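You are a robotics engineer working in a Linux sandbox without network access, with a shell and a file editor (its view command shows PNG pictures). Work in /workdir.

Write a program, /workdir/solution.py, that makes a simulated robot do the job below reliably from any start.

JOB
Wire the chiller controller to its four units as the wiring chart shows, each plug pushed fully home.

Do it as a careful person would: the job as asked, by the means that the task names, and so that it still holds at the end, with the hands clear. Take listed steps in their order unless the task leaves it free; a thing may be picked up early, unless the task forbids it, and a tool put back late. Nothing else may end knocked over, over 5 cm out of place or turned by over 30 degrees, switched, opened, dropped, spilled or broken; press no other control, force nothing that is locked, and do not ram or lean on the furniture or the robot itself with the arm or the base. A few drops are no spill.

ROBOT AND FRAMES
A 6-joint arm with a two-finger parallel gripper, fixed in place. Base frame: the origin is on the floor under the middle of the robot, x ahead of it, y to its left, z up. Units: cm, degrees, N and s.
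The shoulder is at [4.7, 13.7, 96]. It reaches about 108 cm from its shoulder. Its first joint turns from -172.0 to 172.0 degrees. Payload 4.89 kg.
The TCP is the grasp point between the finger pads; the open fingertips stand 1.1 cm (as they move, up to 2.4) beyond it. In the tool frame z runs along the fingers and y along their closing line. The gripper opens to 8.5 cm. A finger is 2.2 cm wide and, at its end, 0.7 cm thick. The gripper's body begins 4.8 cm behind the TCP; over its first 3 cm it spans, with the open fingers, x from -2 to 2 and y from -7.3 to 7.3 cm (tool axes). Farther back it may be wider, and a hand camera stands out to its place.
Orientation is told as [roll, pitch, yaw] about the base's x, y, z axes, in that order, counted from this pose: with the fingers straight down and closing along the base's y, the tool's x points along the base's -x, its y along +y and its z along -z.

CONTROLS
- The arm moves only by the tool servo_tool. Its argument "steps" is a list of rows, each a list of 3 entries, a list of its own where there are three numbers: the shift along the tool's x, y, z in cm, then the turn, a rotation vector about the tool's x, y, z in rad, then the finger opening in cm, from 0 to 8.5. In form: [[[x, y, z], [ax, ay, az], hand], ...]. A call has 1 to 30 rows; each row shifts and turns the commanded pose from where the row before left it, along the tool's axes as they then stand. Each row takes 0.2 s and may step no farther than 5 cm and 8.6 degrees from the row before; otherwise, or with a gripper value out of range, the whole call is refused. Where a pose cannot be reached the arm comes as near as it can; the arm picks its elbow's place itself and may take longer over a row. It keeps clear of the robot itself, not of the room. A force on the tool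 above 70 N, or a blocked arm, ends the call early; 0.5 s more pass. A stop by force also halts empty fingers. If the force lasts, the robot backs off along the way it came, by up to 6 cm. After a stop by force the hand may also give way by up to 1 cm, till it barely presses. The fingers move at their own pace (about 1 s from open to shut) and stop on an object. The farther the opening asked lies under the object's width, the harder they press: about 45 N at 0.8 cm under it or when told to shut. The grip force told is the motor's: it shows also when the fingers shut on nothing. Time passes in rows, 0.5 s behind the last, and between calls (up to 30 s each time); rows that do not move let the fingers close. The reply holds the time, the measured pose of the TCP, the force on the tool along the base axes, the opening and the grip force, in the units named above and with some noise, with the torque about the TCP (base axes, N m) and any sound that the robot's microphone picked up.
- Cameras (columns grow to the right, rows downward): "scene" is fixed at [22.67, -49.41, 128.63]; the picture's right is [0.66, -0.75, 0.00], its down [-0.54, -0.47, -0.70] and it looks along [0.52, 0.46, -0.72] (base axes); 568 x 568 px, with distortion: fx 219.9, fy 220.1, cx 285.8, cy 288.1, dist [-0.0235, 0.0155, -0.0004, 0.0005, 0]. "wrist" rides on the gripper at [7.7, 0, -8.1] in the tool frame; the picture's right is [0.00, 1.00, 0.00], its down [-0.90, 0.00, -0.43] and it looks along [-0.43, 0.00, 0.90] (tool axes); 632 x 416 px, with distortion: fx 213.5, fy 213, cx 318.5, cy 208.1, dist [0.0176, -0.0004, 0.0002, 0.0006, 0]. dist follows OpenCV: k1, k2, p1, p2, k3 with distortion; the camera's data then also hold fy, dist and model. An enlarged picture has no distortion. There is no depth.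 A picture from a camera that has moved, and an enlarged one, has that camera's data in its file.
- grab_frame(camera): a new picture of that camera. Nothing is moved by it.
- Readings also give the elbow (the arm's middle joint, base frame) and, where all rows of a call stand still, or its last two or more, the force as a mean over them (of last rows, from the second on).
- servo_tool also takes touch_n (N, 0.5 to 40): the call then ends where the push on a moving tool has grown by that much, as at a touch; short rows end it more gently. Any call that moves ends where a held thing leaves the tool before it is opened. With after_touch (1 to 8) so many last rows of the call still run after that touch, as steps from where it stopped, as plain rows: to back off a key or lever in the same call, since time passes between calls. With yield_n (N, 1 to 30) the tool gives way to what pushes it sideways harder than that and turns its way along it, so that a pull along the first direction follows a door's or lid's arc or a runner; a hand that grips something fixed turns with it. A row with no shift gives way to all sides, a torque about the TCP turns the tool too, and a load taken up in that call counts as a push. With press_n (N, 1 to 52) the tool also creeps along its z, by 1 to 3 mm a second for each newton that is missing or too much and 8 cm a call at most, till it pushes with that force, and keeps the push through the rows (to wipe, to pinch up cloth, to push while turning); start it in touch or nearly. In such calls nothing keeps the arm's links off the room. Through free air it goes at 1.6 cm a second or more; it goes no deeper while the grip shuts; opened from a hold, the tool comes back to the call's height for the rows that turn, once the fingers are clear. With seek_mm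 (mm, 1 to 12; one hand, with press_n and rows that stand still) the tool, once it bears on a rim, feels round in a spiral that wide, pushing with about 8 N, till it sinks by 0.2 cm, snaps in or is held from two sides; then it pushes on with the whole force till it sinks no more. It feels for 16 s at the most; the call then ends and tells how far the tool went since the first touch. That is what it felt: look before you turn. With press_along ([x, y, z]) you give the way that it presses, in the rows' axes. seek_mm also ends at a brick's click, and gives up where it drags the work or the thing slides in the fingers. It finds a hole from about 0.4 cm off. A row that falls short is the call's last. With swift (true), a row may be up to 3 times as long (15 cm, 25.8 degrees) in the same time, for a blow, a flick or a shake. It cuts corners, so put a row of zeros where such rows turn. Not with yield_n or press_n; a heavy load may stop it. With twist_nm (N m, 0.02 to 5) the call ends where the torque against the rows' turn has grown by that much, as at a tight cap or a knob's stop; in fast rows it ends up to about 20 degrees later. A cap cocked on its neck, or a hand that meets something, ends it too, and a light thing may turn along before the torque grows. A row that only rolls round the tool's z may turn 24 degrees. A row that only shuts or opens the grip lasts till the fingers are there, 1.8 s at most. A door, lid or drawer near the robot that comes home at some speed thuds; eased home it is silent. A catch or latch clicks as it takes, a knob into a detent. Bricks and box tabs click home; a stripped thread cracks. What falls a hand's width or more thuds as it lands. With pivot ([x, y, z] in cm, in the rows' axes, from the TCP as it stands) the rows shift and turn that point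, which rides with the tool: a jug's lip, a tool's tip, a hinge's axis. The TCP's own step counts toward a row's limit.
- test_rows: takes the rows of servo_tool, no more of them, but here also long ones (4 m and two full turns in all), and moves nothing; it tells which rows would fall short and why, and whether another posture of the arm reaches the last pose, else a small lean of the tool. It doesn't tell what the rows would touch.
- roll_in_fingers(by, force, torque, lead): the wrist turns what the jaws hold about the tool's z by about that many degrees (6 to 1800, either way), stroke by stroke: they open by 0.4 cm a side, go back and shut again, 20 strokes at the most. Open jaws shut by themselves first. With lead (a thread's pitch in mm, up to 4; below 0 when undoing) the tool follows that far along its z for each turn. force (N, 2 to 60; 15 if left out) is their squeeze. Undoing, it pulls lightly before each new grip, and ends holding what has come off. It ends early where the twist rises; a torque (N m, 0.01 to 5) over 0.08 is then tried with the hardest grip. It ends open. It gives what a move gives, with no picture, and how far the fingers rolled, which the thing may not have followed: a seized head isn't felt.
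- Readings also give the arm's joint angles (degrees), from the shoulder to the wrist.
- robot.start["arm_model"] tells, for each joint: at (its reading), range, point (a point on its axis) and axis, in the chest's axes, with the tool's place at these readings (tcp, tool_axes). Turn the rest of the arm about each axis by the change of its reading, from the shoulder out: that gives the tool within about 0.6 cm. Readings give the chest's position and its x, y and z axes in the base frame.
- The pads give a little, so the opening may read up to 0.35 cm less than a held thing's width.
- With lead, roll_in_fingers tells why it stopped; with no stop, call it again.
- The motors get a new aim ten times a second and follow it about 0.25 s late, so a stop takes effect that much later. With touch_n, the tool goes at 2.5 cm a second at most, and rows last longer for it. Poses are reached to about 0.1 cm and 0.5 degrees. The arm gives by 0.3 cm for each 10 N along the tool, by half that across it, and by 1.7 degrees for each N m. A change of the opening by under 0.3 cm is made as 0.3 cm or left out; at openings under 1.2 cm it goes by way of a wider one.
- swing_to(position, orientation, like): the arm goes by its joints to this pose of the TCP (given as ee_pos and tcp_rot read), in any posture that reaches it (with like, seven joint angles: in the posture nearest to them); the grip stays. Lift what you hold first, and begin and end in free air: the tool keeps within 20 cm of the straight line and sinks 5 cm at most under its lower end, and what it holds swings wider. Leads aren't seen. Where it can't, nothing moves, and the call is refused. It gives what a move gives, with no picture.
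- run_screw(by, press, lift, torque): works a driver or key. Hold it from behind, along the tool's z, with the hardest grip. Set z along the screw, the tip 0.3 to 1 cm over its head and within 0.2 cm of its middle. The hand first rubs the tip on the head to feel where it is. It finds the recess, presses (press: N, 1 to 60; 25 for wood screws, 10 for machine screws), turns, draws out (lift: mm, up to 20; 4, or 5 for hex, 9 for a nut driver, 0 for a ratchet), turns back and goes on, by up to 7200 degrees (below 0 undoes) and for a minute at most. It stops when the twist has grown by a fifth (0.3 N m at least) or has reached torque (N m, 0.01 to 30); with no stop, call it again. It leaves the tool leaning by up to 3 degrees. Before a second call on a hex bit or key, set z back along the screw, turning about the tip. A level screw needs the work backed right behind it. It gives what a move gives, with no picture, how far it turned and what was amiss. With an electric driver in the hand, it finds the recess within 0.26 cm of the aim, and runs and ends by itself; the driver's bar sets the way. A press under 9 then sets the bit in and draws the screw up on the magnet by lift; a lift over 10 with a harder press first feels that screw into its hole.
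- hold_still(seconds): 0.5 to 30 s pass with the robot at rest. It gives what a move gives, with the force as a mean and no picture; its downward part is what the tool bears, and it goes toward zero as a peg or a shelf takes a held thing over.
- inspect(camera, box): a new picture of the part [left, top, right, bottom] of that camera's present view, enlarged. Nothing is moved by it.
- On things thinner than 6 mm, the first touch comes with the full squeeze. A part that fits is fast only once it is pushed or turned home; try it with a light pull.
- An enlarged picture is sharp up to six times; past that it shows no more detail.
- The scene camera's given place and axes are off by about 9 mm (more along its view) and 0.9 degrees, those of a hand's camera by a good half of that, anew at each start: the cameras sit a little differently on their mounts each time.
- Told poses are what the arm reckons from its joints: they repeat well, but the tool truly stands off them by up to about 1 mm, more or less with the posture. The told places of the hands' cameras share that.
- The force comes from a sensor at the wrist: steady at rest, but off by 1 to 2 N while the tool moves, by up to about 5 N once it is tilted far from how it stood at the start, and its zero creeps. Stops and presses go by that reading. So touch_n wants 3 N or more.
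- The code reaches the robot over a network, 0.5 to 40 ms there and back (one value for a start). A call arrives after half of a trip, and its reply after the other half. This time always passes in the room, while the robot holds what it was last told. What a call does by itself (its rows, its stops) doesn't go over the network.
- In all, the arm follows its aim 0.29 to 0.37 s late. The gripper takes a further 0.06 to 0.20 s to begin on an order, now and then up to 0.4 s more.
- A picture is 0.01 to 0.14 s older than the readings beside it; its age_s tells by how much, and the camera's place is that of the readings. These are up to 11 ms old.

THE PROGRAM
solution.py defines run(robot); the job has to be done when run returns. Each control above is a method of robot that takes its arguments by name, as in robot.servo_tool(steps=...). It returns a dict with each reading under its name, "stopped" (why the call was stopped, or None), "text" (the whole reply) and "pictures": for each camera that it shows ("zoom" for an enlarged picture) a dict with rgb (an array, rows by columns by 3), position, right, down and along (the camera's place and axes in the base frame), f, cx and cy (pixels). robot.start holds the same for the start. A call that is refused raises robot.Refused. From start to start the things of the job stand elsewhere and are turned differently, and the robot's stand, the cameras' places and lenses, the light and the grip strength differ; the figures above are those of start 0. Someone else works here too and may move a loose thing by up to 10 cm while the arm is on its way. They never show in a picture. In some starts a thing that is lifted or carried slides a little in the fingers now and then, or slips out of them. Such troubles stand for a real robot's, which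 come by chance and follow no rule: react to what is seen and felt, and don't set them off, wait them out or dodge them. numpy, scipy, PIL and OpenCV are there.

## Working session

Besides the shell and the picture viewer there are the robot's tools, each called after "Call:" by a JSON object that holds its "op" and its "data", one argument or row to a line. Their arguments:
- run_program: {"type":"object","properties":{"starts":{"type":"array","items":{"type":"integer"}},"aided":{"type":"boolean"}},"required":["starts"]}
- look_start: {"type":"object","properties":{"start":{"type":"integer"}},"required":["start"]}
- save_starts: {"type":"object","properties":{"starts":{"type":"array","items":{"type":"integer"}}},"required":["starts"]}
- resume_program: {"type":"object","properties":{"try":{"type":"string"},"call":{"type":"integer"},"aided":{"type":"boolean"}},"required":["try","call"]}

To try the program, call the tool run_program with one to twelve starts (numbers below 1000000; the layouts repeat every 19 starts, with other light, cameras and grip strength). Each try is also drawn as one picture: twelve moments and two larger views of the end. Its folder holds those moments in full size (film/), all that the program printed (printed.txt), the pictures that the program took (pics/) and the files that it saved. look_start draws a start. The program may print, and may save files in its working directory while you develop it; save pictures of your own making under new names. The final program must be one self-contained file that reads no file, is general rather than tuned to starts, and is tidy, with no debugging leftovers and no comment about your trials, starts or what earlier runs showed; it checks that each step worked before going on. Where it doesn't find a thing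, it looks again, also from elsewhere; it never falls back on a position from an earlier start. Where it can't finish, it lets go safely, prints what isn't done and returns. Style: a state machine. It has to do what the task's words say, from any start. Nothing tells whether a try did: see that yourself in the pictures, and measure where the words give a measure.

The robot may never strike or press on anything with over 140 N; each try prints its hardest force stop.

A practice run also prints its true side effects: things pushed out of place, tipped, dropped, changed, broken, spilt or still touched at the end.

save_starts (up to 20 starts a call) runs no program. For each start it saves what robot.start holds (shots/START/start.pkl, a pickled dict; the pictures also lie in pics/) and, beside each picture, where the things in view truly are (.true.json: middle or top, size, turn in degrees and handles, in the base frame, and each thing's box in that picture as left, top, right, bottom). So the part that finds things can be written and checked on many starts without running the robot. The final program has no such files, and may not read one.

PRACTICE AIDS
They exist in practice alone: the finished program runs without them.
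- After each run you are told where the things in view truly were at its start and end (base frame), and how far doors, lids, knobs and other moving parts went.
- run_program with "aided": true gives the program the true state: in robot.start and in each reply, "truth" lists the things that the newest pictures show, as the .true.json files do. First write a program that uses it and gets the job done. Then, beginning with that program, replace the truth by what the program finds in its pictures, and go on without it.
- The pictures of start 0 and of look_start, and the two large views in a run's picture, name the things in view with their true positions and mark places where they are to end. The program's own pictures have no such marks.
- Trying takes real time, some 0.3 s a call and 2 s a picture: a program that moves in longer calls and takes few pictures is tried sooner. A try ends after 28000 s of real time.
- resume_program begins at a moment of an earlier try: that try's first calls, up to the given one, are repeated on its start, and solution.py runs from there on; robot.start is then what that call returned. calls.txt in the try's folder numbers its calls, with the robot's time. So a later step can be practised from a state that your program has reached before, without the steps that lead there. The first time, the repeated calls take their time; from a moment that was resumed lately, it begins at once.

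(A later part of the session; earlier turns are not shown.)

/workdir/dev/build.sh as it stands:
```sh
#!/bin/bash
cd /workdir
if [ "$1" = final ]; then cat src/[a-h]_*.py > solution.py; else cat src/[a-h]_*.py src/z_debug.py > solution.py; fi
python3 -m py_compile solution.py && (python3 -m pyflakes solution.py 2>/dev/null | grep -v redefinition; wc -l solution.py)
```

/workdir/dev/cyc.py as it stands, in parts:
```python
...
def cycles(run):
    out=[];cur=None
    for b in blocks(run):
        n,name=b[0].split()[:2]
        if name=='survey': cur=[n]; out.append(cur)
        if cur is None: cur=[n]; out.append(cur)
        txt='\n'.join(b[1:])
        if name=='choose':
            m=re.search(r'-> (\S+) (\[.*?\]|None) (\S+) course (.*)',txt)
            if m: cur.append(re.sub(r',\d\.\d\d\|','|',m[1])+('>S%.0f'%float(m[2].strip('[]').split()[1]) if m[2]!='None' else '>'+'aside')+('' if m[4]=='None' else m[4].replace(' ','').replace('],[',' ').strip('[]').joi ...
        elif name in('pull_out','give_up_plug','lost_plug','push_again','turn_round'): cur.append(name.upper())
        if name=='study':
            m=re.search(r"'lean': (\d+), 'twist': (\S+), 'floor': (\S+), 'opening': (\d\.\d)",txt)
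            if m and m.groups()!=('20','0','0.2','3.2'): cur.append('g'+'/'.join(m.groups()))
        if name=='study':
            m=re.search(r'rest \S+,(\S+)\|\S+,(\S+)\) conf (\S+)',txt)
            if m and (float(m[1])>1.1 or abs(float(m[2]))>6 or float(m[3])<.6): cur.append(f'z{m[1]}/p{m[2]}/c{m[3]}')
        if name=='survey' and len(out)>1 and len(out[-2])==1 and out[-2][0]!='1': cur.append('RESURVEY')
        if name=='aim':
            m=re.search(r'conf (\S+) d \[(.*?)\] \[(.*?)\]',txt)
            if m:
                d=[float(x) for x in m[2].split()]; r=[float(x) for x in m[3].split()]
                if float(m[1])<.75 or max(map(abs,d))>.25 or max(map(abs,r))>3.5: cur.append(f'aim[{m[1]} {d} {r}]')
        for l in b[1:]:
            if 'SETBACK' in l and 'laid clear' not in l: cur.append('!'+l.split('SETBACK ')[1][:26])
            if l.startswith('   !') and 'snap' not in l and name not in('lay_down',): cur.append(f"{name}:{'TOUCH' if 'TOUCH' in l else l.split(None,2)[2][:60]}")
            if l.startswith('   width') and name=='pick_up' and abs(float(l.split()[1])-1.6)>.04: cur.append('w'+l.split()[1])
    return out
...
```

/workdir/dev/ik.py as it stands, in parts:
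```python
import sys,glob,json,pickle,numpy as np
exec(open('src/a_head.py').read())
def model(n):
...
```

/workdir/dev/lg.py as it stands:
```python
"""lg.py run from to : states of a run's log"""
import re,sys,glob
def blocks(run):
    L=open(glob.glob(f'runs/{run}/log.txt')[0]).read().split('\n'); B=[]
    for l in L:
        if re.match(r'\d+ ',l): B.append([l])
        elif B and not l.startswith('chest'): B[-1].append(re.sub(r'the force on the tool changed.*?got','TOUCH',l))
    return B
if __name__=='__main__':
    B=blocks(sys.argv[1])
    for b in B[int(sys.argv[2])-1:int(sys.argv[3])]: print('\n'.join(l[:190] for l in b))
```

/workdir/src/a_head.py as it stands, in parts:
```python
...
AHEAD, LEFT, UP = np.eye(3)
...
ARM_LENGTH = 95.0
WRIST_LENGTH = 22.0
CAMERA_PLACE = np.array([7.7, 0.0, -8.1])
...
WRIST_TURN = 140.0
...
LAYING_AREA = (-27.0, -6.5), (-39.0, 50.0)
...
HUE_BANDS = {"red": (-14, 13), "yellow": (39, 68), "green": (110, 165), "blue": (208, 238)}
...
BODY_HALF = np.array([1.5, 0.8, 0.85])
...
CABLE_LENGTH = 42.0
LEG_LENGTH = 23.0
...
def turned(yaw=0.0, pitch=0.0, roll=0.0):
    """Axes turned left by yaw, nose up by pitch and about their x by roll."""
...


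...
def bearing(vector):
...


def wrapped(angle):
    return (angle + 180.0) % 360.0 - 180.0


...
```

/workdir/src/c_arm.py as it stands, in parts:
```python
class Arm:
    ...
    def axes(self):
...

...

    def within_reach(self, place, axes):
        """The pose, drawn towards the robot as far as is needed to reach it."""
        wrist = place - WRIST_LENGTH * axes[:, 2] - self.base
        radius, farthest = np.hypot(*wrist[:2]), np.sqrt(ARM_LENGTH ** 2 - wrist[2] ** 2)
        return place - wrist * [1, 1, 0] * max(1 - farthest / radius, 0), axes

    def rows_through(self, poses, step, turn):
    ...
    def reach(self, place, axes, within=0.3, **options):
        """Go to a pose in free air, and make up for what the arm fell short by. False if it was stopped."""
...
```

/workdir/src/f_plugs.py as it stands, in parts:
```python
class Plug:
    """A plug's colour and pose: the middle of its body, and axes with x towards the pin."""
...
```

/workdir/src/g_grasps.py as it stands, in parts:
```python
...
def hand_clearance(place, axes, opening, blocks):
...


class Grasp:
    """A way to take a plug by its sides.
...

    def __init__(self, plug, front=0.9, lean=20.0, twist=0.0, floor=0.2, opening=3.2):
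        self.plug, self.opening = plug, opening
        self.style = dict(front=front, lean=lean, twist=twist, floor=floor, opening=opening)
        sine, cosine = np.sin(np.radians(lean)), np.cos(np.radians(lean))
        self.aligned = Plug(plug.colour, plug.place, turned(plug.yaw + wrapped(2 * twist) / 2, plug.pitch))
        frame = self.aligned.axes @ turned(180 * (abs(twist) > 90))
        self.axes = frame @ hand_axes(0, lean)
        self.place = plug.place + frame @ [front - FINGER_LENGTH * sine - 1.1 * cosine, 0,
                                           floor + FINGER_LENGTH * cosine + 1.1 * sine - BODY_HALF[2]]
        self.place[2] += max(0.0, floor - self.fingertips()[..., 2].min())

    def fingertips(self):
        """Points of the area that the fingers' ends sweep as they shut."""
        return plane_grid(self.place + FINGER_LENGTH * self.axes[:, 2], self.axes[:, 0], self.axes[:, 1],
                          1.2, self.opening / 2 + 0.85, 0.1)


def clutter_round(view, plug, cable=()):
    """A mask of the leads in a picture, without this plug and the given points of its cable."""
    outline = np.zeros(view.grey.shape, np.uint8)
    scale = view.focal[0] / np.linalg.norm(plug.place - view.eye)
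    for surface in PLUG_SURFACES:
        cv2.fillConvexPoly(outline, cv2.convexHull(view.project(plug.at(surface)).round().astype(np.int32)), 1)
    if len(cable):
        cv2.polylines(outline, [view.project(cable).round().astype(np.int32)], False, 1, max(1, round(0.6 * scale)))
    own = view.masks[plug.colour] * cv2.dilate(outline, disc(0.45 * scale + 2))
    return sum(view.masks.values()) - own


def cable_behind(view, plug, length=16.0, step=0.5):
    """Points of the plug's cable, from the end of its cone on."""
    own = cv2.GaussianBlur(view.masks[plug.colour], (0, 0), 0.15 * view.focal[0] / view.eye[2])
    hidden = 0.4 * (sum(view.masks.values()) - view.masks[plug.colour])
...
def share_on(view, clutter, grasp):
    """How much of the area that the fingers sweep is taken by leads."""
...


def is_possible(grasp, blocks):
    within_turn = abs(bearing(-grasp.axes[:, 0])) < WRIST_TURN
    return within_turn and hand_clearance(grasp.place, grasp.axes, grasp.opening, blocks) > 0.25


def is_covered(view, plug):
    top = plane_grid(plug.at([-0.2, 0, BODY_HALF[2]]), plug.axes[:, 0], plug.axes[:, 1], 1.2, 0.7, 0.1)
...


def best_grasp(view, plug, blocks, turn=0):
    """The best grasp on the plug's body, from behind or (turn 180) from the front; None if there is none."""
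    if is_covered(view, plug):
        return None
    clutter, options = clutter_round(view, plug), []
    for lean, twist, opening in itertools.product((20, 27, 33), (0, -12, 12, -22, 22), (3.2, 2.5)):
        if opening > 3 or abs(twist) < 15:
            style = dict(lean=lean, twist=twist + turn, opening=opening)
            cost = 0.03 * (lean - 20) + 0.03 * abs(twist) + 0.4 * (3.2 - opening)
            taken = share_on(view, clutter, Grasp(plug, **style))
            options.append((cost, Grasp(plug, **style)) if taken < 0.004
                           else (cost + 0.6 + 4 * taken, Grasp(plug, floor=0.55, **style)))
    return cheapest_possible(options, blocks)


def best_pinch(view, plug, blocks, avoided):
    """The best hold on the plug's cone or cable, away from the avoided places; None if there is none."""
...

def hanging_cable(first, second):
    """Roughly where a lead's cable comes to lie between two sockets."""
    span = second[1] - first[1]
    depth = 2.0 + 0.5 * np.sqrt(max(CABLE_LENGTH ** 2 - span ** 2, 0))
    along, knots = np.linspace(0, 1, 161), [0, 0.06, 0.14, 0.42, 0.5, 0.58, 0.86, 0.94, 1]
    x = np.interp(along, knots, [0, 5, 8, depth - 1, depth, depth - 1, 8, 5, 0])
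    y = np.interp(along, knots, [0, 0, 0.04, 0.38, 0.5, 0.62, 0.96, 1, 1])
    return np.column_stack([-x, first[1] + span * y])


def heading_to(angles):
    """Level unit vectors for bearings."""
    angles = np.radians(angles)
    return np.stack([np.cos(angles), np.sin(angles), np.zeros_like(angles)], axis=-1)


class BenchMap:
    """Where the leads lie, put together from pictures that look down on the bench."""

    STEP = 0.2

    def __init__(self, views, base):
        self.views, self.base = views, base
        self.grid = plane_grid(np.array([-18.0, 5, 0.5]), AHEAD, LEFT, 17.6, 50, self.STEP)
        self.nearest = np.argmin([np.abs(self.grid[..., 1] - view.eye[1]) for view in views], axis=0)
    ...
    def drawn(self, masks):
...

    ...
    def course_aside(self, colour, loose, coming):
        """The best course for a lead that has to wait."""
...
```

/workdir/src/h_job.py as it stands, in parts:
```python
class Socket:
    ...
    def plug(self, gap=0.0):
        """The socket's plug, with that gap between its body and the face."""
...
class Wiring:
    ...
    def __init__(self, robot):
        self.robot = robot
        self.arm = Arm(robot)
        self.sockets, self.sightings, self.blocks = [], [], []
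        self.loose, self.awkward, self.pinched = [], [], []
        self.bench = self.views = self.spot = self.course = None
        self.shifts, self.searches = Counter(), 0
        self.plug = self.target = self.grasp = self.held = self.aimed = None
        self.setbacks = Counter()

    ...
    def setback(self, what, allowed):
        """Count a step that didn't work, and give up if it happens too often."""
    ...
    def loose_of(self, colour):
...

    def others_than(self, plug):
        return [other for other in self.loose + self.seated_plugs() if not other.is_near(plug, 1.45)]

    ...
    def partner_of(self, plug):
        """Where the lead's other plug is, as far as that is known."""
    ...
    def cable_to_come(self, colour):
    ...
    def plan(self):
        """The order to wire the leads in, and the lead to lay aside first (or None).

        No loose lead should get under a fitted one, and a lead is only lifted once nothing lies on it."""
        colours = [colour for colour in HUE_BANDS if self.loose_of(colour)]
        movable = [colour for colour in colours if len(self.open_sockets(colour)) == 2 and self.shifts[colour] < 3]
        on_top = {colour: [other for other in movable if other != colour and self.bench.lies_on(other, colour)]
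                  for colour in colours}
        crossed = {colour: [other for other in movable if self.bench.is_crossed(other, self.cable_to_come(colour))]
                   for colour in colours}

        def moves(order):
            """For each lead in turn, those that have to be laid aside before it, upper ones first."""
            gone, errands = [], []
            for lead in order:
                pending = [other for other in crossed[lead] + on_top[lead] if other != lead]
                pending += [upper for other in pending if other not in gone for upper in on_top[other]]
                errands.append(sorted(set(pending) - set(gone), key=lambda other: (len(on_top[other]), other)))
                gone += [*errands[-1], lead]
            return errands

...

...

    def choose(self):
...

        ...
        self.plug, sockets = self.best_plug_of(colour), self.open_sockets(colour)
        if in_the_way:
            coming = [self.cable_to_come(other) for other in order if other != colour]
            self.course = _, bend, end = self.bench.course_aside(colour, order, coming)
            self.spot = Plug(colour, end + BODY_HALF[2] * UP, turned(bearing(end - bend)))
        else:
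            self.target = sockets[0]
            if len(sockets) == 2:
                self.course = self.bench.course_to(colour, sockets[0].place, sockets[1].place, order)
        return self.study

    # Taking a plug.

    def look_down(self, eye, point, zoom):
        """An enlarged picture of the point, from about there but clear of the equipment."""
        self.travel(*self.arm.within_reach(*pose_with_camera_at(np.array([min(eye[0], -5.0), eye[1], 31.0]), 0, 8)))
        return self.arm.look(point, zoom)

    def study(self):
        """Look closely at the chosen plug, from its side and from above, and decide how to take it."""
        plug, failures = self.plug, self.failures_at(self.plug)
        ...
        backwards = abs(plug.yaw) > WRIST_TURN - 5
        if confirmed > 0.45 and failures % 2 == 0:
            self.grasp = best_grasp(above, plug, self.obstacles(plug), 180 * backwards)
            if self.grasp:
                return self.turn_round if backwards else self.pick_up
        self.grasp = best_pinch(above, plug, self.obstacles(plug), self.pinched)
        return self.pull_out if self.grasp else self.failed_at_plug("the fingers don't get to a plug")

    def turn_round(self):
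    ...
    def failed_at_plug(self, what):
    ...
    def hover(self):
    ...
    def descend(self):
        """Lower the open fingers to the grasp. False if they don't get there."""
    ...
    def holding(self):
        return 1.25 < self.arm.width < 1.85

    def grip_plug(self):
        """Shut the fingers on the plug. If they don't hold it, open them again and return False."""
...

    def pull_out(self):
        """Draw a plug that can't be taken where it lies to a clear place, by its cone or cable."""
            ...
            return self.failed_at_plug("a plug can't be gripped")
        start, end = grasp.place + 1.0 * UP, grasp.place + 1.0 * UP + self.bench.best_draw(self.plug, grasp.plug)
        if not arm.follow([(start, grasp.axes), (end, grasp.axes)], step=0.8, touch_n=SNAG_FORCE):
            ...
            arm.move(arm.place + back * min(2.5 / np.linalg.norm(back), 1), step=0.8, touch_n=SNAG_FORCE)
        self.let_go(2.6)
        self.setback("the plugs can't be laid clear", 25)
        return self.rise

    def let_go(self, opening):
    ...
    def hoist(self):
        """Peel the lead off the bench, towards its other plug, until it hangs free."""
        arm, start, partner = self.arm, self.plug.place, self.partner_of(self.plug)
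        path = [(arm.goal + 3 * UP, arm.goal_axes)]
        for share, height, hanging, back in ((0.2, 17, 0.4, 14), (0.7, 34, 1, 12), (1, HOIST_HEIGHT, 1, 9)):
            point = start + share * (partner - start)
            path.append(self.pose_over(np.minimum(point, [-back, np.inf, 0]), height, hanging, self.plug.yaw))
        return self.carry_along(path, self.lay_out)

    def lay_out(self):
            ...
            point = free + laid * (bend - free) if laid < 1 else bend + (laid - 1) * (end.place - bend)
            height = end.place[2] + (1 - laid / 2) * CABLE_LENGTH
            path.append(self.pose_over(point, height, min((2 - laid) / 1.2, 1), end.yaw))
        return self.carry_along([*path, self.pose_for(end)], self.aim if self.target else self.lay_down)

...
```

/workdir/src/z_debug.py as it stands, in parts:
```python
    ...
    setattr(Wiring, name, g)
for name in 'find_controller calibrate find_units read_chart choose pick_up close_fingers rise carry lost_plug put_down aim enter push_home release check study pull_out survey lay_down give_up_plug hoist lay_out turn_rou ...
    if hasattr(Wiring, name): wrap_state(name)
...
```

View /tmp/m.png

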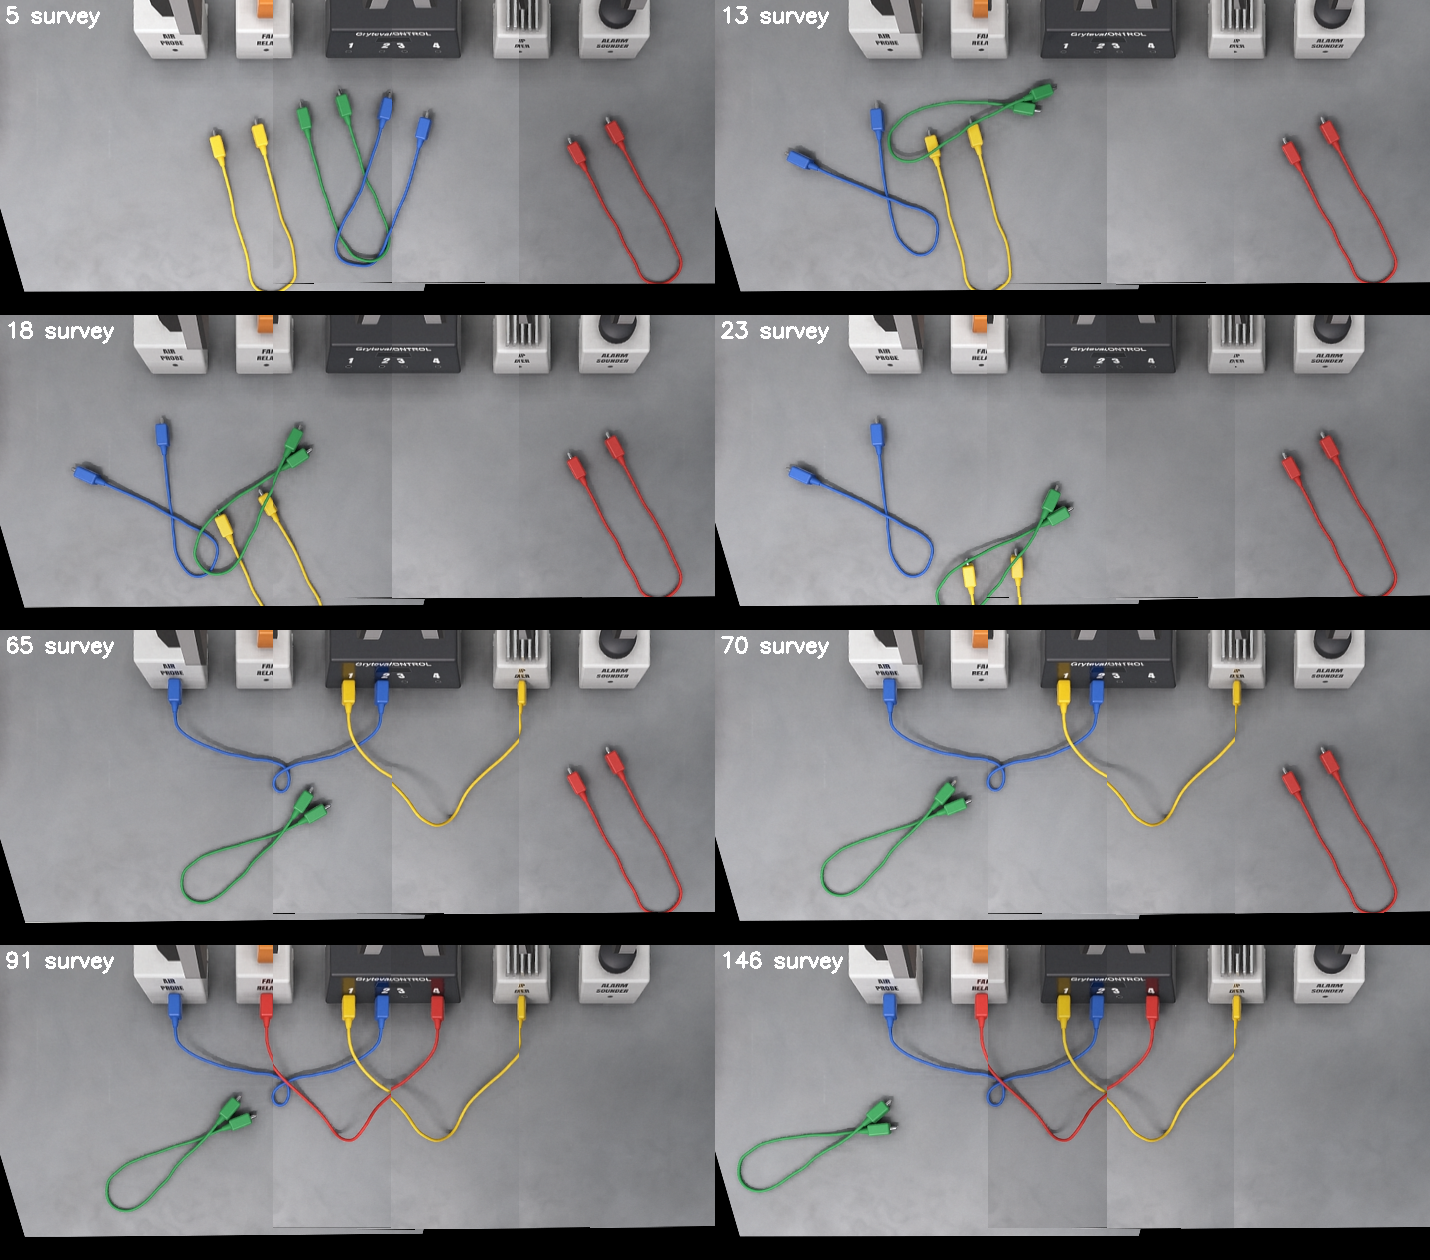

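```bash
cd /workdir && python3 - <<'EOF'
import re
def sub(path, old, new, count=1):
    s = open(path).read()
    assert old in s, (path, old)
    open(path, 'w').write(s.replace(old, new, count))

g = 'src/g_grasps.py'
sub(g, '''    def __init__(self, plug, front=0.9, lean=20.0, twist=0.0, floor=0.2, opening=3.2):
        self.plug, self.opening = plug, opening
''', '''    widths = 1.25, 1.85
    tether = 0.0

    def __init__(self, plug, front=0.9, lean=20.0, twist=0.0, floor=0.2, opening=3.2):
        self.plug, self.opening = plug, opening
''')
sub(g, '''                          1.2, self.opening / 2 + 0.85, 0.1)

''', '''                          1.2, self.opening / 2 + 0.85, 0.1)

    @property
    def yaw(self):
        return bearing(-self.axes[:, 0])


class Pinch(Grasp):
    """A way to take a lead by its cone or cable, at a spot that is tether from the plug's middle."""

    widths = 0.08, 1.2

    def __init__(self, spot, tether, **style):
        super().__init__(spot, front=1.05, floor=0.08, **style)
        self.tether = tether
        self.aligned = Plug(spot.colour, spot.place, turned(self.yaw))

''')
sub(g, '''def is_possible(grasp, blocks):
    within_turn = abs(bearing(-grasp.axes[:, 0])) < WRIST_TURN
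    return within_turn and hand_clearance(grasp.place, grasp.axes, grasp.opening, blocks) > 0.25


''', '')
s = open(g).read()
a, b = s.index('def best_grasp('), s.index('def hanging_cable(')
s = s[:a] + '''def grasps_on(view, plug, turn):
    """(cost, grasp) for the ways to take the plug's body, from behind or (turn 180) from the front."""
    clutter = clutter_round(view, plug)
    for lean, twist, opening in itertools.product((20, 27, 33), (0, -12, 12, -22, 22), (3.2, 2.5)):
        if opening > 3 or abs(twist) < 15:
            style = dict(lean=lean, twist=twist + turn, opening=opening)
            cost = 0.03 * (lean - 20) + 0.03 * abs(twist) + 0.4 * (3.2 - opening)
            taken = share_on(view, clutter, Grasp(plug, **style))
            if taken < 0.004:
                yield cost, Grasp(plug, **style)
            elif taken < 0.15:
                yield cost + 0.6 + 4 * taken, Grasp(plug, floor=0.55, **style)


def pinches_on(view, plug, avoided):
    """(cost, pinch) for the ways to take the plug's cone or cable, best away from the avoided places."""
    cable = cable_behind(view, plug)
    clutter = clutter_round(view, plug, cable)
    for index in (0, *range(3, len(cable) - 2, 2)):
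        yaw = bearing(cable[index - 2] - cable[index + 2]) if index else plug.yaw
        spot = Plug(plug.colour, np.append(cable[index, :2], BODY_HALF[2]), turned(yaw))
        tether = np.linalg.norm(spot.place - plug.place)
        tried = sum(np.linalg.norm(spot.place - place) < 1.8 for place in avoided)
        for lean, twist in itertools.product((10, 25), (0, -20, 20, -38, 38, 180)):
            skew = abs(wrapped(2 * twist)) / 2
            pinch = Pinch(spot, tether, lean=lean, twist=twist, opening=2.2 + 0.035 * skew)
            cost = 0.06 * index + 0.015 * skew + 0.02 * lean + 0.6 * (twist == 180) + 3 * tried
            yield cost + 50 * share_on(view, clutter, pinch), pinch


''' + s[b:]
open(g, 'w').write(s)

h = 'src/h_job.py'
sub(h, '''        if in_the_way:
            coming = [self.cable_to_come(other) for other in order if other != colour]
            self.course = _, bend, end = self.bench.course_aside(colour, order, coming)
            self.spot = Plug(colour, end + BODY_HALF[2] * UP, turned(bearing(end - bend)))
        else:
''', '''        if in_the_way:
            self.head_aside()
        else:
''')
sub(h, '''        return self.study

''', '''        return self.study

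    def head_aside(self, tether=0.0):
        """Give the chosen lead a course out of the others' way; it is held that far behind its plug."""
        colour, colours = self.plug.colour, self.loose_colours()
        coming = [self.cable_to_come(other) for other in colours if other != colour]
        self.course = _, bend, end = self.bench.course_aside(colour, colours, coming)
        place = end + (bend - end) * tether / LEG_LENGTH + BODY_HALF[2] * UP
        self.target, self.spot = None, Plug(colour, place, turned(bearing(end - bend)))

''')
sub(h, '''    def others_than(self, plug):''', '''    def loose_colours(self):
        return [colour for colour in HUE_BANDS if self.loose_of(colour)]

    def others_than(self, plug):''')
sub(h, '''        colours = [colour for colour in HUE_BANDS if self.loose_of(colour)]
        movable''', '''        colours = self.loose_colours()
        movable''')
sub(h, '''        if confirmed > 0.45 and failures % 2 == 0:
            self.grasp = best_grasp(above, plug, self.obstacles(plug), 180 * backwards)
            if self.grasp:
                return self.turn_round if backwards else self.pick_up
        self.grasp = best_pinch(above, plug, self.obstacles(plug), self.pinched)
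        return self.pull_out if self.grasp else self.failed_at_plug("the fingers don't get to a plug")
''', '''        if confirmed > 0.45 and failures % 2 == 0 and not is_covered(above, plug):
            self.grasp = self.best_of(grasps_on(above, plug, 180 * backwards))
            if self.grasp:
                return self.turn_round if backwards else self.pick_up
        self.grasp = self.best_of(pinches_on(above, plug, self.pinched))
        return self.pinch if self.grasp else self.failed_at_plug("the fingers don't get to a plug")

    def best_of(self, options):
        """The cheapest of the grasps (cost, grasp) that the arm can make, or None."""
        obstacles = self.obstacles(self.plug)
        for _, grasp in sorted(options, key=lambda option: option[0]):
            if (abs(grasp.yaw) < WRIST_TURN and self.arm.excess(grasp.place, grasp.axes) < 0
                    and hand_clearance(grasp.place, grasp.axes, grasp.opening, obstacles) > 0.25):
                return grasp
        return None
''')
sub(h, '''        return 1.25 < self.arm.width < 1.85
''', '''        return self.grasp.widths[0] < self.arm.width < self.grasp.widths[1]
''')
s = open(h).read()
a, b = s.index('    def pull_out(self):'), s.index('        start, end = grasp.place + 1.0 * UP')
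s = s[:a] + '''    def pinch(self):
        """Take the lead by its cone or cable, where the plug can't be gripped as it lies.

        A free lead slides as a whole: that gets it away from the equipment, but only hoisting untangles it."""
        colour = self.plug.colour
        self.pinched.append(self.grasp.plug.place)
        self.setback("the plugs can't be laid clear", 25)
        self.hover()
        if not self.descend():
            return self.failed_at_plug("the fingers don't get to a plug")
        if not self.grip_plug():
            return self.failed_at_plug("a plug can't be gripped")
        if self.course is None or self.plug.place[0] > LAYING_AREA[0][1] and colour not in self.drawn:
            self.drawn.add(colour)
            return self.pull_out
        self.head_aside(self.grasp.tether)
        return self.hoist

    def pull_out(self):
        """Draw the plug over the bench to a clear place."""
        arm, grasp = self.arm, self.grasp
''' + s[b:]
open(h, 'w').write(s)
sub(h, '''        self.let_go(2.6)
        self.setback("the plugs can't be laid clear", 25)
''', '''        self.let_go(2.6)
''')
sub(h, '''        self.shifts, self.searches = Counter(), 0
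''', '''        self.shifts, self.drawn, self.searches = Counter(), set(), 0
''')
sub(h, '''        arm, start, partner = self.arm, self.plug.place, self.partner_of(self.plug)
''', '''        arm, start, partner = self.arm, self.grasp.plug.place, self.partner_of(self.plug)
''')
sub(h, "height, hanging, self.plug.yaw))", "height, hanging, self.grasp.yaw))")
sub(h, '''            height = end.place[2] + (1 - laid / 2) * CABLE_LENGTH
''', '''            height = end.place[2] + (1 - laid / 2) * CABLE_LENGTH - min(2 - laid, 1) * self.grasp.tether
''')
c = 'src/c_arm.py'
sub(c, '''    def within_reach(self, place, axes):
        """The pose, drawn towards the robot as far as is needed to reach it."""
        wrist = place - WRIST_LENGTH * axes[:, 2] - self.base
        radius, farthest = np.hypot(*wrist[:2]), np.sqrt(ARM_LENGTH ** 2 - wrist[2] ** 2)
        return place - wrist * [1, 1, 0] * max(1 - farthest / radius, 0), axes
''', '''    def wrist_at(self, place, axes):
        return place - WRIST_LENGTH * axes[:, 2] - self.base

    def excess(self, place, axes):
        """How far the pose is beyond the arm's reach."""
        wrist = self.wrist_at(place, axes)
        return np.hypot(*wrist[:2]) - np.sqrt(ARM_LENGTH ** 2 - wrist[2] ** 2)

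    def within_reach(self, place, axes):
        """The pose, drawn towards the robot as far as is needed to reach it."""
        return place - heading_to(bearing(self.wrist_at(place, axes))) * max(self.excess(place, axes), 0), axes
''')
s = open(g).read()
a, b = s.index('def heading_to('), s.index('class BenchMap')
fn = s[a:b]; open(g, 'w').write(s[:a] + s[b:])
sub('src/a_head.py', 'def wrapped(', fn + 'def wrapped(')
sub('src/z_debug.py', "study pull_out survey", "study pull_out pinch survey")
sub('dev/cyc.py', "name in('pull_out',", "name in('pinch','pull_out',")
EOF
dev/build.sh; cat dev/ik.py | head -40; grep -n "ARM_LENGTH" src/*.py
```

```text
1672 solution.py
import sys,glob,json,pickle,numpy as np
exec(open('src/a_head.py').read())
def model(n):
    s=pickle.load(open(f'shots/{n}/start.pkl','rb')); m=s['arm_model']
    C=np.array(s['chest position']); A=np.array(s['chest axes']).T
    def fk(q):
        R=np.eye(3); t=np.zeros(3); pts=[]
        for p,a,a0,qq in zip(m['point'],m['axis'],m['at'],q):
            p=np.array(p); a=np.array(a); pts.append(C+A@(R@p+t))
            if not a.any(): continue
            r=Rotation.from_rotvec(a/np.linalg.norm(a)*np.radians(qq-a0)).as_matrix()
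            t=t+R@(p-r@p); R=R@r
        return C+A@(R@np.array(m['tcp'])+t), A@R@np.array(m['tool_axes']).T, pts
    def ik(p,R):
        def f(q):
            pp,RR,_=fk(np.insert(q,2,0)); return np.concatenate([pp-p,30*Rotation.from_matrix(RR@R.T).as_rotvec()])
        rg=np.delete(np.array(m['range']),2,0)
        r=least_squares(f,np.delete(m['at'],2),bounds=(rg[:,0],rg[:,1])); return np.insert(r.x,2,0),np.linalg.norm(r.fun)
    T=json.load(open(f'shots/{n}/pics/000_scene.true.json'))['things']
    return fk,ik,T
if __name__=='__main__':
  for f in sorted(glob.glob('runs/00[78]_*/survey.pkl')):
    d=pickle.load(open(f,'rb')); n=int(f.split('start')[1].split('/')[0])
    fk,ik,T=model(n); F=turned(-45); o=d['origin']; out=[]
    for y in (30,-30):
        for lean in (20,27,34):
            q,e=ik(o+F@[-2.4,y,5],F@hand_axes(0,lean)); out.append(f'{e:.1f}/{q[3]:.0f}/{q[5]:.0f}')
    print(n,o.round(0),out)
    if n in (13,7):
      for (x,y) in ((-8,28),(-8,15),(-8,-28),(-28,-25),(-28,25),(-28,0)):
        print('   ',x,y,[(yaw,round(ik(o+F@[x,y,2.8],F@hand_axes(yaw,20))[1],1)) for yaw in (-135,-90,-45,0,45,90,135,180)])
src/a_head.py:25:ARM_LENGTH = 95.0
src/c_arm.py:48:        return np.hypot(*wrist[:2]) - np.sqrt(ARM_LENGTH ** 2 - wrist[2] ** 2)
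src/g_grasps.py:220:    def astray(self, places, radius=ARM_LENGTH + 3):
src/g_grasps.py:260:        return courses[np.argmin(cost + 3.0 * self.astray(courses[:, 2], ARM_LENGTH + 6))]
```

```bash
cd /workdir && sed -i 's/self.arm.excess(grasp.place, grasp.axes) < 0$/self.arm.excess(grasp.place, grasp.axes) < REACH_RESERVE/' src/h_job.py && sed -i 's/^WRIST_LENGTH = 22.0/REACH_RESERVE = 3.0\nWRIST_LENGTH = 22.0/' src/a_head.py && dev/build.sh
```

```text
1673 solution.py
```

Call:
{"op": "run_program", "data": {
  "starts": [1,3,0,2,4,5,7,9],
  "aided": true
}}

```text
start 1: the program ran to its end; ended at 1137 s after 469 calls; force stops 0; side effects: none; picture: runs/016_start1/film.png
truly, at the start (base frame, cm): red lead middle [48.7, -38.1, 74.3]; red plug middle [54.1, -50.1, 74.8], turned -169.0 degrees; red plug middle [48.2, -51.2, 74.8], turned -169.0 degrees; blue lead middle [58.6, -27.6, 74.5]; blue plug middle [66.5, -38.1, 74.8], turned -157.0 degrees; blue plug middle [60.9, -40.4, 74.8], turned -151.0 degrees; yellow lead middle [72.6, -20.1, 74.3]; yellow plug middle [85.7, -20.8, 74.8], turned -106.0 degrees; yellow plug middle [84.0, -26.6, 74.8], turned -106.0 degrees; green lead middle [58.8, -25.4, 74.5]; green plug middle [71.9, -24.9, 74.8], turned -101.0 degrees; green plug middle [70.7, -30.6, 74.9], turned -100.0 degrees
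truly, at the end (base frame, cm): red lead middle [71.1, -21.4, 76.2]; red plug middle [69.6, -37.9, 77.0], turned -136.0 degrees; red plug middle [86.9, -20.5, 76.9], turned -20.0 degrees; blue lead middle [78.5, -14.4, 76.1]; blue plug middle [75.8, -31.6, 77.0], turned -136.0 degrees; blue plug middle [95.4, -12.0, 77.0], turned -35.0 degrees; yellow lead middle [62.3, -29.3, 75.3]; yellow plug middle [78.9, -28.5, 77.0], turned -135.0 degrees; yellow plug middle [61.5, -45.9, 77.0], turned -136.0 degrees; green lead middle [55.5, -37.7, 76.2]; green plug middle [72.6, -34.8, 77.0], turned -134.0 degrees; cracked impeller middle [129.9, -6.8, 75.4], turned -135.0 degrees
CHECK 0.02/0.8 0.01/1.0 0.01/1.0 0.00/1.0 -0.00/1.0 -0.02/1.0 0.01/0.7 0.02/1.0
PUSH 11 12 22 25 23 17 17 17
SUMMARY filled 8 {"the plugs can't be laid clear": 3} cpu 32

start 3: the program ran to its end; ended at 1074 s after 449 calls; force stops 0; side effects: none; picture: runs/016_start3/film.png
truly, at the start (base frame, cm): red lead middle [38.2, -45.8, 74.3]; red plug middle [51.2, -46.6, 74.8], turned -107.0 degrees; red plug middle [49.5, -52.3, 74.8], turned -107.0 degrees; blue lead middle [66.0, -21.4, 74.6]; blue plug middle [74.5, -31.8, 74.9], turned -149.0 degrees; blue plug middle [68.7, -33.8, 74.8], turned -150.0 degrees; yellow lead middle [74.8, -7.8, 74.3]; yellow plug middle [87.3, -11.7, 74.8], turned -120.0 degrees; yellow plug middle [84.3, -16.9, 74.8], turned -120.0 degrees; green lead middle [68.9, -19.7, 74.4]; green plug middle [81.5, -22.9, 74.8], turned -122.0 degrees; green plug middle [78.9, -28.1, 74.8], turned -118.0 degrees
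truly, at the end (base frame, cm): red lead middle [73.7, -24.9, 75.4]; red plug middle [90.5, -24.0, 77.0], turned -135.0 degrees; red plug middle [73.1, -41.4, 77.0], turned -135.0 degrees; blue lead middle [81.6, -17.9, 75.8]; blue plug middle [79.3, -35.2, 77.0], turned 44.0 degrees; blue plug middle [98.9, -15.5, 77.0], turned 45.0 degrees; yellow lead middle [65.9, -32.8, 75.3]; yellow plug middle [82.4, -32.1, 77.0], turned -135.0 degrees; yellow plug middle [65.0, -49.5, 77.0], turned -135.0 degrees; green lead middle [59.5, -40.9, 76.5]; green plug middle [76.2, -38.3, 77.0], turned 46.0 degrees; green plug middle [56.5, -57.9, 76.9], turned -51.0 degrees; wiring chart middle [95.4, -52.9, 87.3], turned -138.0 degrees
CHECK -0.02/0.7 -0.05/1.0 -0.02/1.0 -0.02/1.0 -0.03/1.0 -0.05/1.0 -0.02/1.0 0.01/1.0
PUSH 11 12 15 25 12 23 12 18
SUMMARY filled 8 {"the plugs can't be laid clear": 1} cpu 29

start 0: the program ran to its end; ended at 1199 s after 488 calls; force stops 0; side effects: none; picture: runs/016_start0/film.png
truly, at the start (base frame, cm): red lead middle [27.8, -38.6, 74.3]; red plug middle [40.5, -42.1, 74.8], turned -119.0 degrees; red plug middle [37.6, -47.4, 74.8], turned -119.0 degrees; blue lead middle [41.8, -26.9, 74.3]; blue plug middle [54.0, -31.5, 74.8], turned -124.0 degrees; blue plug middle [50.7, -36.5, 74.8], turned -124.0 degrees; yellow lead middle [65.1, -4.3, 74.3]; yellow plug middle [73.7, -14.1, 74.8], turned -152.0 degrees; yellow plug middle [68.4, -17.0, 74.8], turned -152.0 degrees; green lead middle [54.2, -14.8, 74.3]; green plug middle [63.9, -23.6, 74.8], turned -145.0 degrees; green plug middle [58.9, -27.0, 74.8], turned -145.0 degrees
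truly, at the end (base frame, cm): red lead middle [55.3, -22.4, 75.5]; red plug middle [72.8, -20.5, 77.0], turned -135.0 degrees; red plug middle [55.4, -37.9, 77.0], turned -135.0 degrees; blue lead middle [63.9, -14.4, 75.5]; blue plug middle [81.3, -12.0, 77.0], turned -135.0 degrees; blue plug middle [61.6, -31.6, 77.0], turned -136.0 degrees; yellow lead middle [49.8, -30.5, 76.5]; yellow plug middle [47.4, -45.9, 76.9], turned 147.0 degrees; yellow plug middle [64.7, -28.6, 77.0], turned -135.0 degrees; green lead middle [41.4, -37.9, 75.7]; green plug middle [38.9, -54.4, 76.9], turned 123.0 degrees; green plug middle [58.5, -34.8, 77.0], turned -134.0 degrees; wiring chart middle [78.3, -48.7, 87.3], turned -132.0 degrees; cracked impeller middle [115.7, -6.8, 75.4], turned -135.0 degrees; scrap tray middle [105.4, 15.5, 75.5], turned -135.0 degrees
CHECK -0.05/1.0 -0.10/0.7 0.00/1.0 -0.03/1.0 -0.06/1.0 -0.00/1.0 -0.00/1.0 -0.01/1.0
PUSH 18 11 12 19 22 25 18 25
SUMMARY filled 8 {"the plugs don't go home": 1} cpu 32

start 2: the program ran to its end; ended at 1031 s after 425 calls; force stops 0; side effects: none; picture: runs/016_start2/film.png
truly, at the start (base frame, cm): red lead middle [40.7, -28.9, 74.3]; red plug middle [45.1, -41.3, 74.8], turned -173.0 degrees; red plug middle [39.1, -41.9, 74.8], turned -174.0 degrees; blue lead middle [44.1, -42.2, 74.3]; blue plug middle [57.3, -42.3, 74.8], turned -105.0 degrees; blue plug middle [55.7, -48.1, 74.8], turned -105.0 degrees; yellow lead middle [66.9, -12.3, 74.3]; yellow plug middle [79.9, -12.8, 74.8], turned -105.0 degrees; yellow plug middle [78.3, -18.6, 74.8], turned -105.0 degrees; green lead middle [58.7, -28.1, 74.3]; green plug middle [68.6, -36.7, 74.8], turned -144.0 degrees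; green plug middle [63.7, -40.1, 74.8], turned -144.0 degrees
truly, at the end (base frame, cm): red lead middle [63.2, -28.3, 75.3]; red plug middle [79.9, -27.6, 77.0], turned -135.0 degrees; red plug middle [62.5, -44.9, 77.0], turned -136.0 degrees; blue lead middle [71.0, -21.5, 75.5]; blue plug middle [88.3, -19.0, 77.0], turned -135.0 degrees; blue plug middle [68.7, -38.7, 77.0], turned -136.0 degrees; yellow lead middle [55.4, -37.3, 76.2]; yellow plug middle [54.4, -53.0, 76.9], turned 155.0 degrees; yellow plug middle [71.8, -35.6, 77.0], turned -134.0 degrees; green lead middle [50.2, -46.1, 75.4]; green plug middle [45.9, -61.5, 77.0], turned -135.0 degrees; green plug middle [65.5, -41.9, 77.0], turned -134.0 degrees; cracked impeller middle [122.8, -13.9, 75.4], turned -135.0 degrees; wiring chart middle [81.6, -61.1, 87.3], turned -128.0 degrees; scrap tray middle [112.5, 8.4, 75.5], turned -135.0 degrees
CHECK 0.04/1.0 0.00/0.7 -0.01/1.0 -0.01/1.0 0.02/1.0 0.01/1.0 0.02/1.0 -0.04/1.0
PUSH 16 9 15 19 25 15 14 18
SUMMARY filled 8 {} cpu 27

start 4: the program ran to its end; ended at 1001 s after 427 calls; force stops 0; side effects: none; picture: runs/016_start4/film.png
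truly, at the start (base frame, cm): red lead middle [42.6, -27.2, 74.3]; red plug middle [49.0, -38.7, 74.8], turned -164.0 degrees; red plug middle [43.2, -40.3, 74.8], turned -164.0 degrees; blue lead middle [54.5, -24.2, 74.3]; blue plug middle [66.7, -29.0, 74.8], turned -125.0 degrees; blue plug middle [63.3, -33.9, 74.8], turned -125.0 degrees; yellow lead middle [65.0, -0.2, 74.3]; yellow plug middle [77.6, -3.6, 74.8], turned -118.0 degrees; yellow plug middle [74.8, -8.9, 74.8], turned -118.0 degrees; green lead middle [69.2, -11.4, 74.3]; green plug middle [79.9, -19.6, 74.8], turned -149.0 degrees; green plug middle [74.7, -22.7, 74.8], turned -149.0 degrees
truly, at the end (base frame, cm): red lead middle [68.4, -19.4, 75.3]; red plug middle [66.0, -34.3, 77.0], turned -136.0 degrees; red plug middle [83.4, -17.0, 77.0], turned -134.0 degrees; blue lead middle [74.5, -10.9, 75.5]; blue plug middle [91.9, -8.5, 77.0], turned -135.0 degrees; blue plug middle [72.2, -28.1, 77.0], turned -135.0 degrees; yellow lead middle [58.8, -25.8, 75.3]; yellow plug middle [75.3, -25.0, 77.0], turned -134.0 degrees; yellow plug middle [58.0, -42.4, 77.0], turned -135.0 degrees; green lead middle [52.1, -34.3, 76.1]; green plug middle [69.1, -31.3, 77.0], turned -134.0 degrees; wiring chart middle [87.0, -46.9, 87.3], turned -143.0 degrees; cracked impeller middle [126.3, -3.3, 75.4], turned -135.0 degrees; scrap tray middle [116.0, 19.0, 75.5], turned -135.0 degrees
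CHECK -0.13/0.8 0.02/1.0 -0.01/1.0 0.00/1.0 0.03/1.0 0.01/1.0 -0.04/1.0 0.03/1.0
PUSH 23 13 18 26 11 17 19 17
SUMMARY filled 8 {} cpu 27

start 5: the program ran to its end; ended at 1011 s after 427 calls; force stops 0; side effects: none; picture: runs/016_start5/film.png
truly, at the start (base frame, cm): red lead middle [29.2, -44.0, 74.3]; red plug middle [38.7, -53.1, 74.8], turned -147.0 degrees; red plug middle [33.6, -56.3, 74.8], turned -147.0 degrees; blue lead middle [36.0, -34.6, 74.3]; blue plug middle [48.8, -37.3, 74.8], turned -115.0 degrees; blue plug middle [46.3, -42.7, 74.8], turned -115.0 degrees; yellow lead middle [64.3, -17.8, 74.3]; yellow plug middle [77.4, -18.5, 74.8], turned -106.0 degrees; yellow plug middle [75.7, -24.3, 74.8], turned -106.0 degrees; green lead middle [52.4, -20.5, 74.3]; green plug middle [64.3, -25.8, 74.8], turned -127.0 degrees; green plug middle [60.7, -30.5, 74.8], turned -127.0 degrees; wiring chart middle [70.0, -64.1, 87.3], turned -134.0 degrees
truly, at the end (base frame, cm): red lead middle [57.0, -28.5, 76.0]; red plug middle [55.4, -44.9, 77.0], turned -135.0 degrees; red plug middle [72.8, -27.5, 76.9], turned -41.0 degrees; blue lead middle [64.0, -21.5, 75.4]; blue plug middle [81.3, -19.1, 77.0], turned -135.0 degrees; blue plug middle [61.6, -38.7, 77.0], turned -136.0 degrees; yellow lead middle [48.2, -36.4, 75.3]; yellow plug middle [64.7, -35.6, 77.0], turned -135.0 degrees; yellow plug middle [47.4, -53.0, 77.0], turned -135.0 degrees; green lead middle [41.4, -44.9, 76.1]; green plug middle [38.9, -61.5, 77.0], turned 116.0 degrees; green plug middle [58.5, -41.8, 77.0], turned -135.0 degrees; cracked impeller middle [115.7, -13.8, 75.4], turned -135.0 degrees; scrap tray middle [105.4, 8.4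, 75.5], turned -135.0 degrees
CHECK 0.02/0.7 0.04/1.0 -0.00/1.0 -0.05/1.0 0.00/1.0 0.01/1.0 0.01/0.7 0.01/1.0
PUSH 18 13 12 20 21 13 13 10
SUMMARY filled 8 {} cpu 26

start 7: the program ran to its end; ended at 1005 s after 424 calls; force stops 0; side effects: none; picture: runs/016_start7/film.png
truly, at the start (base frame, cm): red lead middle [34.6, -38.0, 74.3]; red plug middle [46.0, -44.5, 74.8], turned -133.0 degrees; red plug middle [41.9, -48.9, 74.8], turned -133.0 degrees; blue lead middle [55.9, -24.5, 74.4]; blue plug middle [64.2, -34.2, 74.8], turned -159.0 degrees; blue plug middle [58.6, -36.3, 74.8], turned -159.0 degrees; yellow lead middle [75.9, 0.1, 74.3]; yellow plug middle [88.0, -4.9, 74.8], turned -126.0 degrees; yellow plug middle [84.5, -9.8, 74.8], turned -126.0 degrees; green lead middle [49.0, -18.2, 74.3]; green plug middle [61.8, -20.6, 74.8], turned -114.0 degrees; green plug middle [59.4, -26.1, 74.8], turned -114.0 degrees
truly, at the end (base frame, cm): red lead middle [63.3, -21.2, 75.2]; red plug middle [62.5, -37.9, 77.0], turned -136.0 degrees; blue lead middle [70.9, -14.7, 75.2]; blue plug middle [68.7, -31.7, 77.0], turned -135.0 degrees; yellow lead middle [55.3, -29.5, 75.8]; yellow plug middle [54.4, -45.9, 77.0], turned 44.0 degrees; yellow plug middle [71.8, -28.5, 76.9], turned -15.0 degrees; green lead middle [48.4, -37.1, 75.9]; green plug middle [45.9, -54.4, 77.0], turned 45.0 degrees; green plug middle [65.6, -34.8, 77.0], turned 46.0 degrees; wiring chart middle [84.8, -51.2, 87.3], turned -139.0 degrees
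CHECK 0.01/1.0 -0.08/1.0 -0.07/0.7 -0.02/1.0 -0.00/1.0 -0.02/1.0 -0.02/1.0 -0.01/1.0
PUSH 11 22 19 23 15 14 15 15
SUMMARY filled 8 {} cpu 27

start 9: the program ran to its end; ended at 1133 s after 454 calls; force stops 0; side effects: none; picture: runs/016_start9/film.png
truly, at the start (base frame, cm): red lead middle [30.5, -47.0, 74.3]; red plug middle [42.8, -51.4, 74.8], turned -123.0 degrees; red plug middle [39.6, -56.5, 74.8], turned -123.0 degrees; blue lead middle [48.7, -23.3, 74.3]; blue plug middle [58.8, -31.6, 74.8], turned -143.0 degrees; blue plug middle [54.0, -35.2, 74.8], turned -143.0 degrees; yellow lead middle [79.8, -13.1, 74.3]; yellow plug middle [85.9, -24.7, 74.8], turned -166.0 degrees; yellow plug middle [80.0, -26.2, 74.8], turned -166.0 degrees; green lead middle [69.3, -20.9, 74.3]; green plug middle [76.5, -31.8, 74.8], turned -160.0 degrees; green plug middle [70.9, -33.9, 74.8], turned -160.0 degrees
truly, at the end (base frame, cm): red lead middle [63.2, -28.4, 75.3]; red plug middle [79.9, -27.6, 77.0], turned -135.0 degrees; red plug middle [62.5, -44.9, 77.0], turned -136.0 degrees; blue lead middle [71.5, -21.7, 76.2]; blue plug middle [68.7, -38.7, 77.0], turned -135.0 degrees; blue plug middle [88.3, -19.1, 76.9], turned -44.0 degrees; yellow lead middle [56.8, -38.2, 77.0]; yellow plug middle [71.8, -35.6, 77.0], turned 110.0 degrees; green lead middle [48.7, -44.8, 76.0]; green plug middle [65.5, -41.9, 77.0], turned 46.0 degrees; cracked impeller middle [122.8, -13.9, 75.4], turned -135.0 degrees; wiring chart middle [81.9, -58.6, 87.3], turned -140.0 degrees; scrap tray middle [112.5, 8.4, 75.5], turned -135.0 degrees
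CHECK 0.03/0.8 -0.03/0.7 0.01/1.0 -0.00/1.0 0.03/1.0 0.02/0.7 0.01/1.0 -0.08/0.7
PUSH 18 14 24 18 14 24 23 16
SUMMARY filled 8 {} cpu 29
```

```bash
cd /workdir; python3 dev/cyc.py 016_start1 016_start3 016_start0; python3 dev/cyc.py -o 016_start2 016_start4 016_start5 016_start7 016_start9
```

```text
== 016_start1 14 cycles
   5 b(-5.8,-14.5|-15,0)>aside{-7,39 -29,31 -7,23}
   13 g(-2.5,2.7|-37,-0)>aside{-11,-36 -29,-22 -25,1} g10/0/0.08/2.2 PINCH PULL_OUT
   19 g(-8.2,1.7|-16,0)>aside{-11,-36 -29,-22 -25,1} g10/-38/0.08/3.5 PINCH
   27 y(-2.2,16.9|29,-0)>S7{-7,-6 -24,9 -2,7} g20/-12/0.2/3.2
   38 y(-8.1,-1.8|-16,0)>S-18
   48 r(-7.2,-31.2|-34,0)>S-7{-7,18 -23,1 -2,-7} g10/0/0.08/2.2 PINCH
   56 r(-7.6,14.3|-20,0)>S-7{-7,18 -23,1 -2,-7}
   67 r(-8.0,15.0|41,0)>S18 w1.69
   77 g(-8.8,-33.1|-34,0)>S-2{-7,-26 -23,-10 -2,-2}
   88 g(-8.5,-22.3|-48,1)>S-30 w1.69
   98 b(-9.4,36.2|11,-0)>S2{-7,26 -23,10 -2,2}
   109 b(-8.0,24.3|52,1)>S30 w1.69
   119 b(-8.0,24.3|52,1)>aside
== 016_start3 13 cycles
   5 b(-10.0,-4.3|-14,0)>aside{-7,34 -29,26 -14,44}
   13 g(-7.3,11.5|-102,-0)>aside{-25,9 -29,-14 -7,-22} g10/38/0.08/3.5 PINCH
   21 g(-13.5,-7.7|76,0)>aside{-25,9 -29,-14 -7,-22}
   29 y(-12.6,24.5|15,0)>S7{-7,-18 -23,-1 -2,7}
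   40 y(-7.1,-13.5|-34,0)>S-18
   50 r(-10.6,-30.9|28,0)>S-7{-13,9 -24,-11 -2,-7}
   61 r(-12.6,5.4|39,-0)>S18 g20/0/0.55/3.2
   71 g(-7.6,-21.3|4,0)>S-2{-7,-26 -23,-10 -2,-2}
   82 g(-8.8,-21.6|-48,0)>S-30 w1.68
   92 b(-8.6,32.5|16,-0)>S2{-7,26 -23,10 -2,2}
   103 b(-7.6,25.3|39,-0)>S30
   113 b(-7.6,25.3|39,-1)>aside
== 016_start0 14 cycles
   5 b(-7.0,-2.9|12,0)>aside{-7,31 -29,38 -7,46}
   13 g(-6.7,3.6|-11,0)>aside{-25,1 -29,-22 -9,-10}
   21 r(-7.4,-25.8|16,0)>aside{-21,-38 -29,-16 -11,-31}
   29 g(-6.6,0.4|65,-0)>S-2{-7,-26 -23,-10 -2,-2}
   40 g(-8.6,-23.2|-49,0)>S-30 w1.73 aim[0.78 [0.0, 0.01, -0.08] [-0.4, 4.0, 0.1]]
   50 y(-7.1,17.4|-16,0)>S7{-7,-18 -23,-1 -2,7}
   61 y(-7.2,-14.2|-42,-0)>S-18 z1.33/p-14/c0.96 w1.73
   71 r(-15.7,-34.2|-62,0)>S-7{-7,12 -24,-3 -2,-7} w1.73 !the plugs don't go home GIVE_UP_PLUG
   83 r(-6.4,-11.3|-15,0)>S-7{-7,12 -24,-3 -2,-7}
   94 r(-8.4,9.1|28,0)>S18
   104 b(-8.5,31.9|-5,0)>S2{-7,26 -23,10 -2,2}
   115 b(-7.0,25.8|39,0)>S30
   125 b(-7.0,25.8|39,-0)>aside
== 016_start2 12 cycles
== 016_start4 12 cycles
== 016_start5 12 cycles
   53 r(-7.8,14.5|47,0)>S18 w1.68 aim[0.86 [-0.17, 0.02, 0.04] [0.2, 4.4, -0.1]]
   63 g(-21.3,-15.7|-71,0)>S-2{-7,-26 -23,-10 -2,-2} aim[0.62 [0.14, 0.02, -0.0] [-0.0, -0.2, 0.2]]
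== 016_start7 12 cycles
   53 r(-6.7,5.1|34,-0)>S18 g20/0/0.2/2.5 z1.08/p-12/c1.00
== 016_start9 13 cycles
   82 y(-13.0,-20.2|-76,-0)>S-18 g20/0/0.55/3.2 w1.71 aim[0.78 [-0.22, -0.1, -0.02] [0.0, 4.1, -0.2]]
   103 b(-7.4,26.1|55,1)>S30 w1.68 aim[0.91 [-0.13, -0.11, 0.07] [0.3, 5.2, 0.0]]
```

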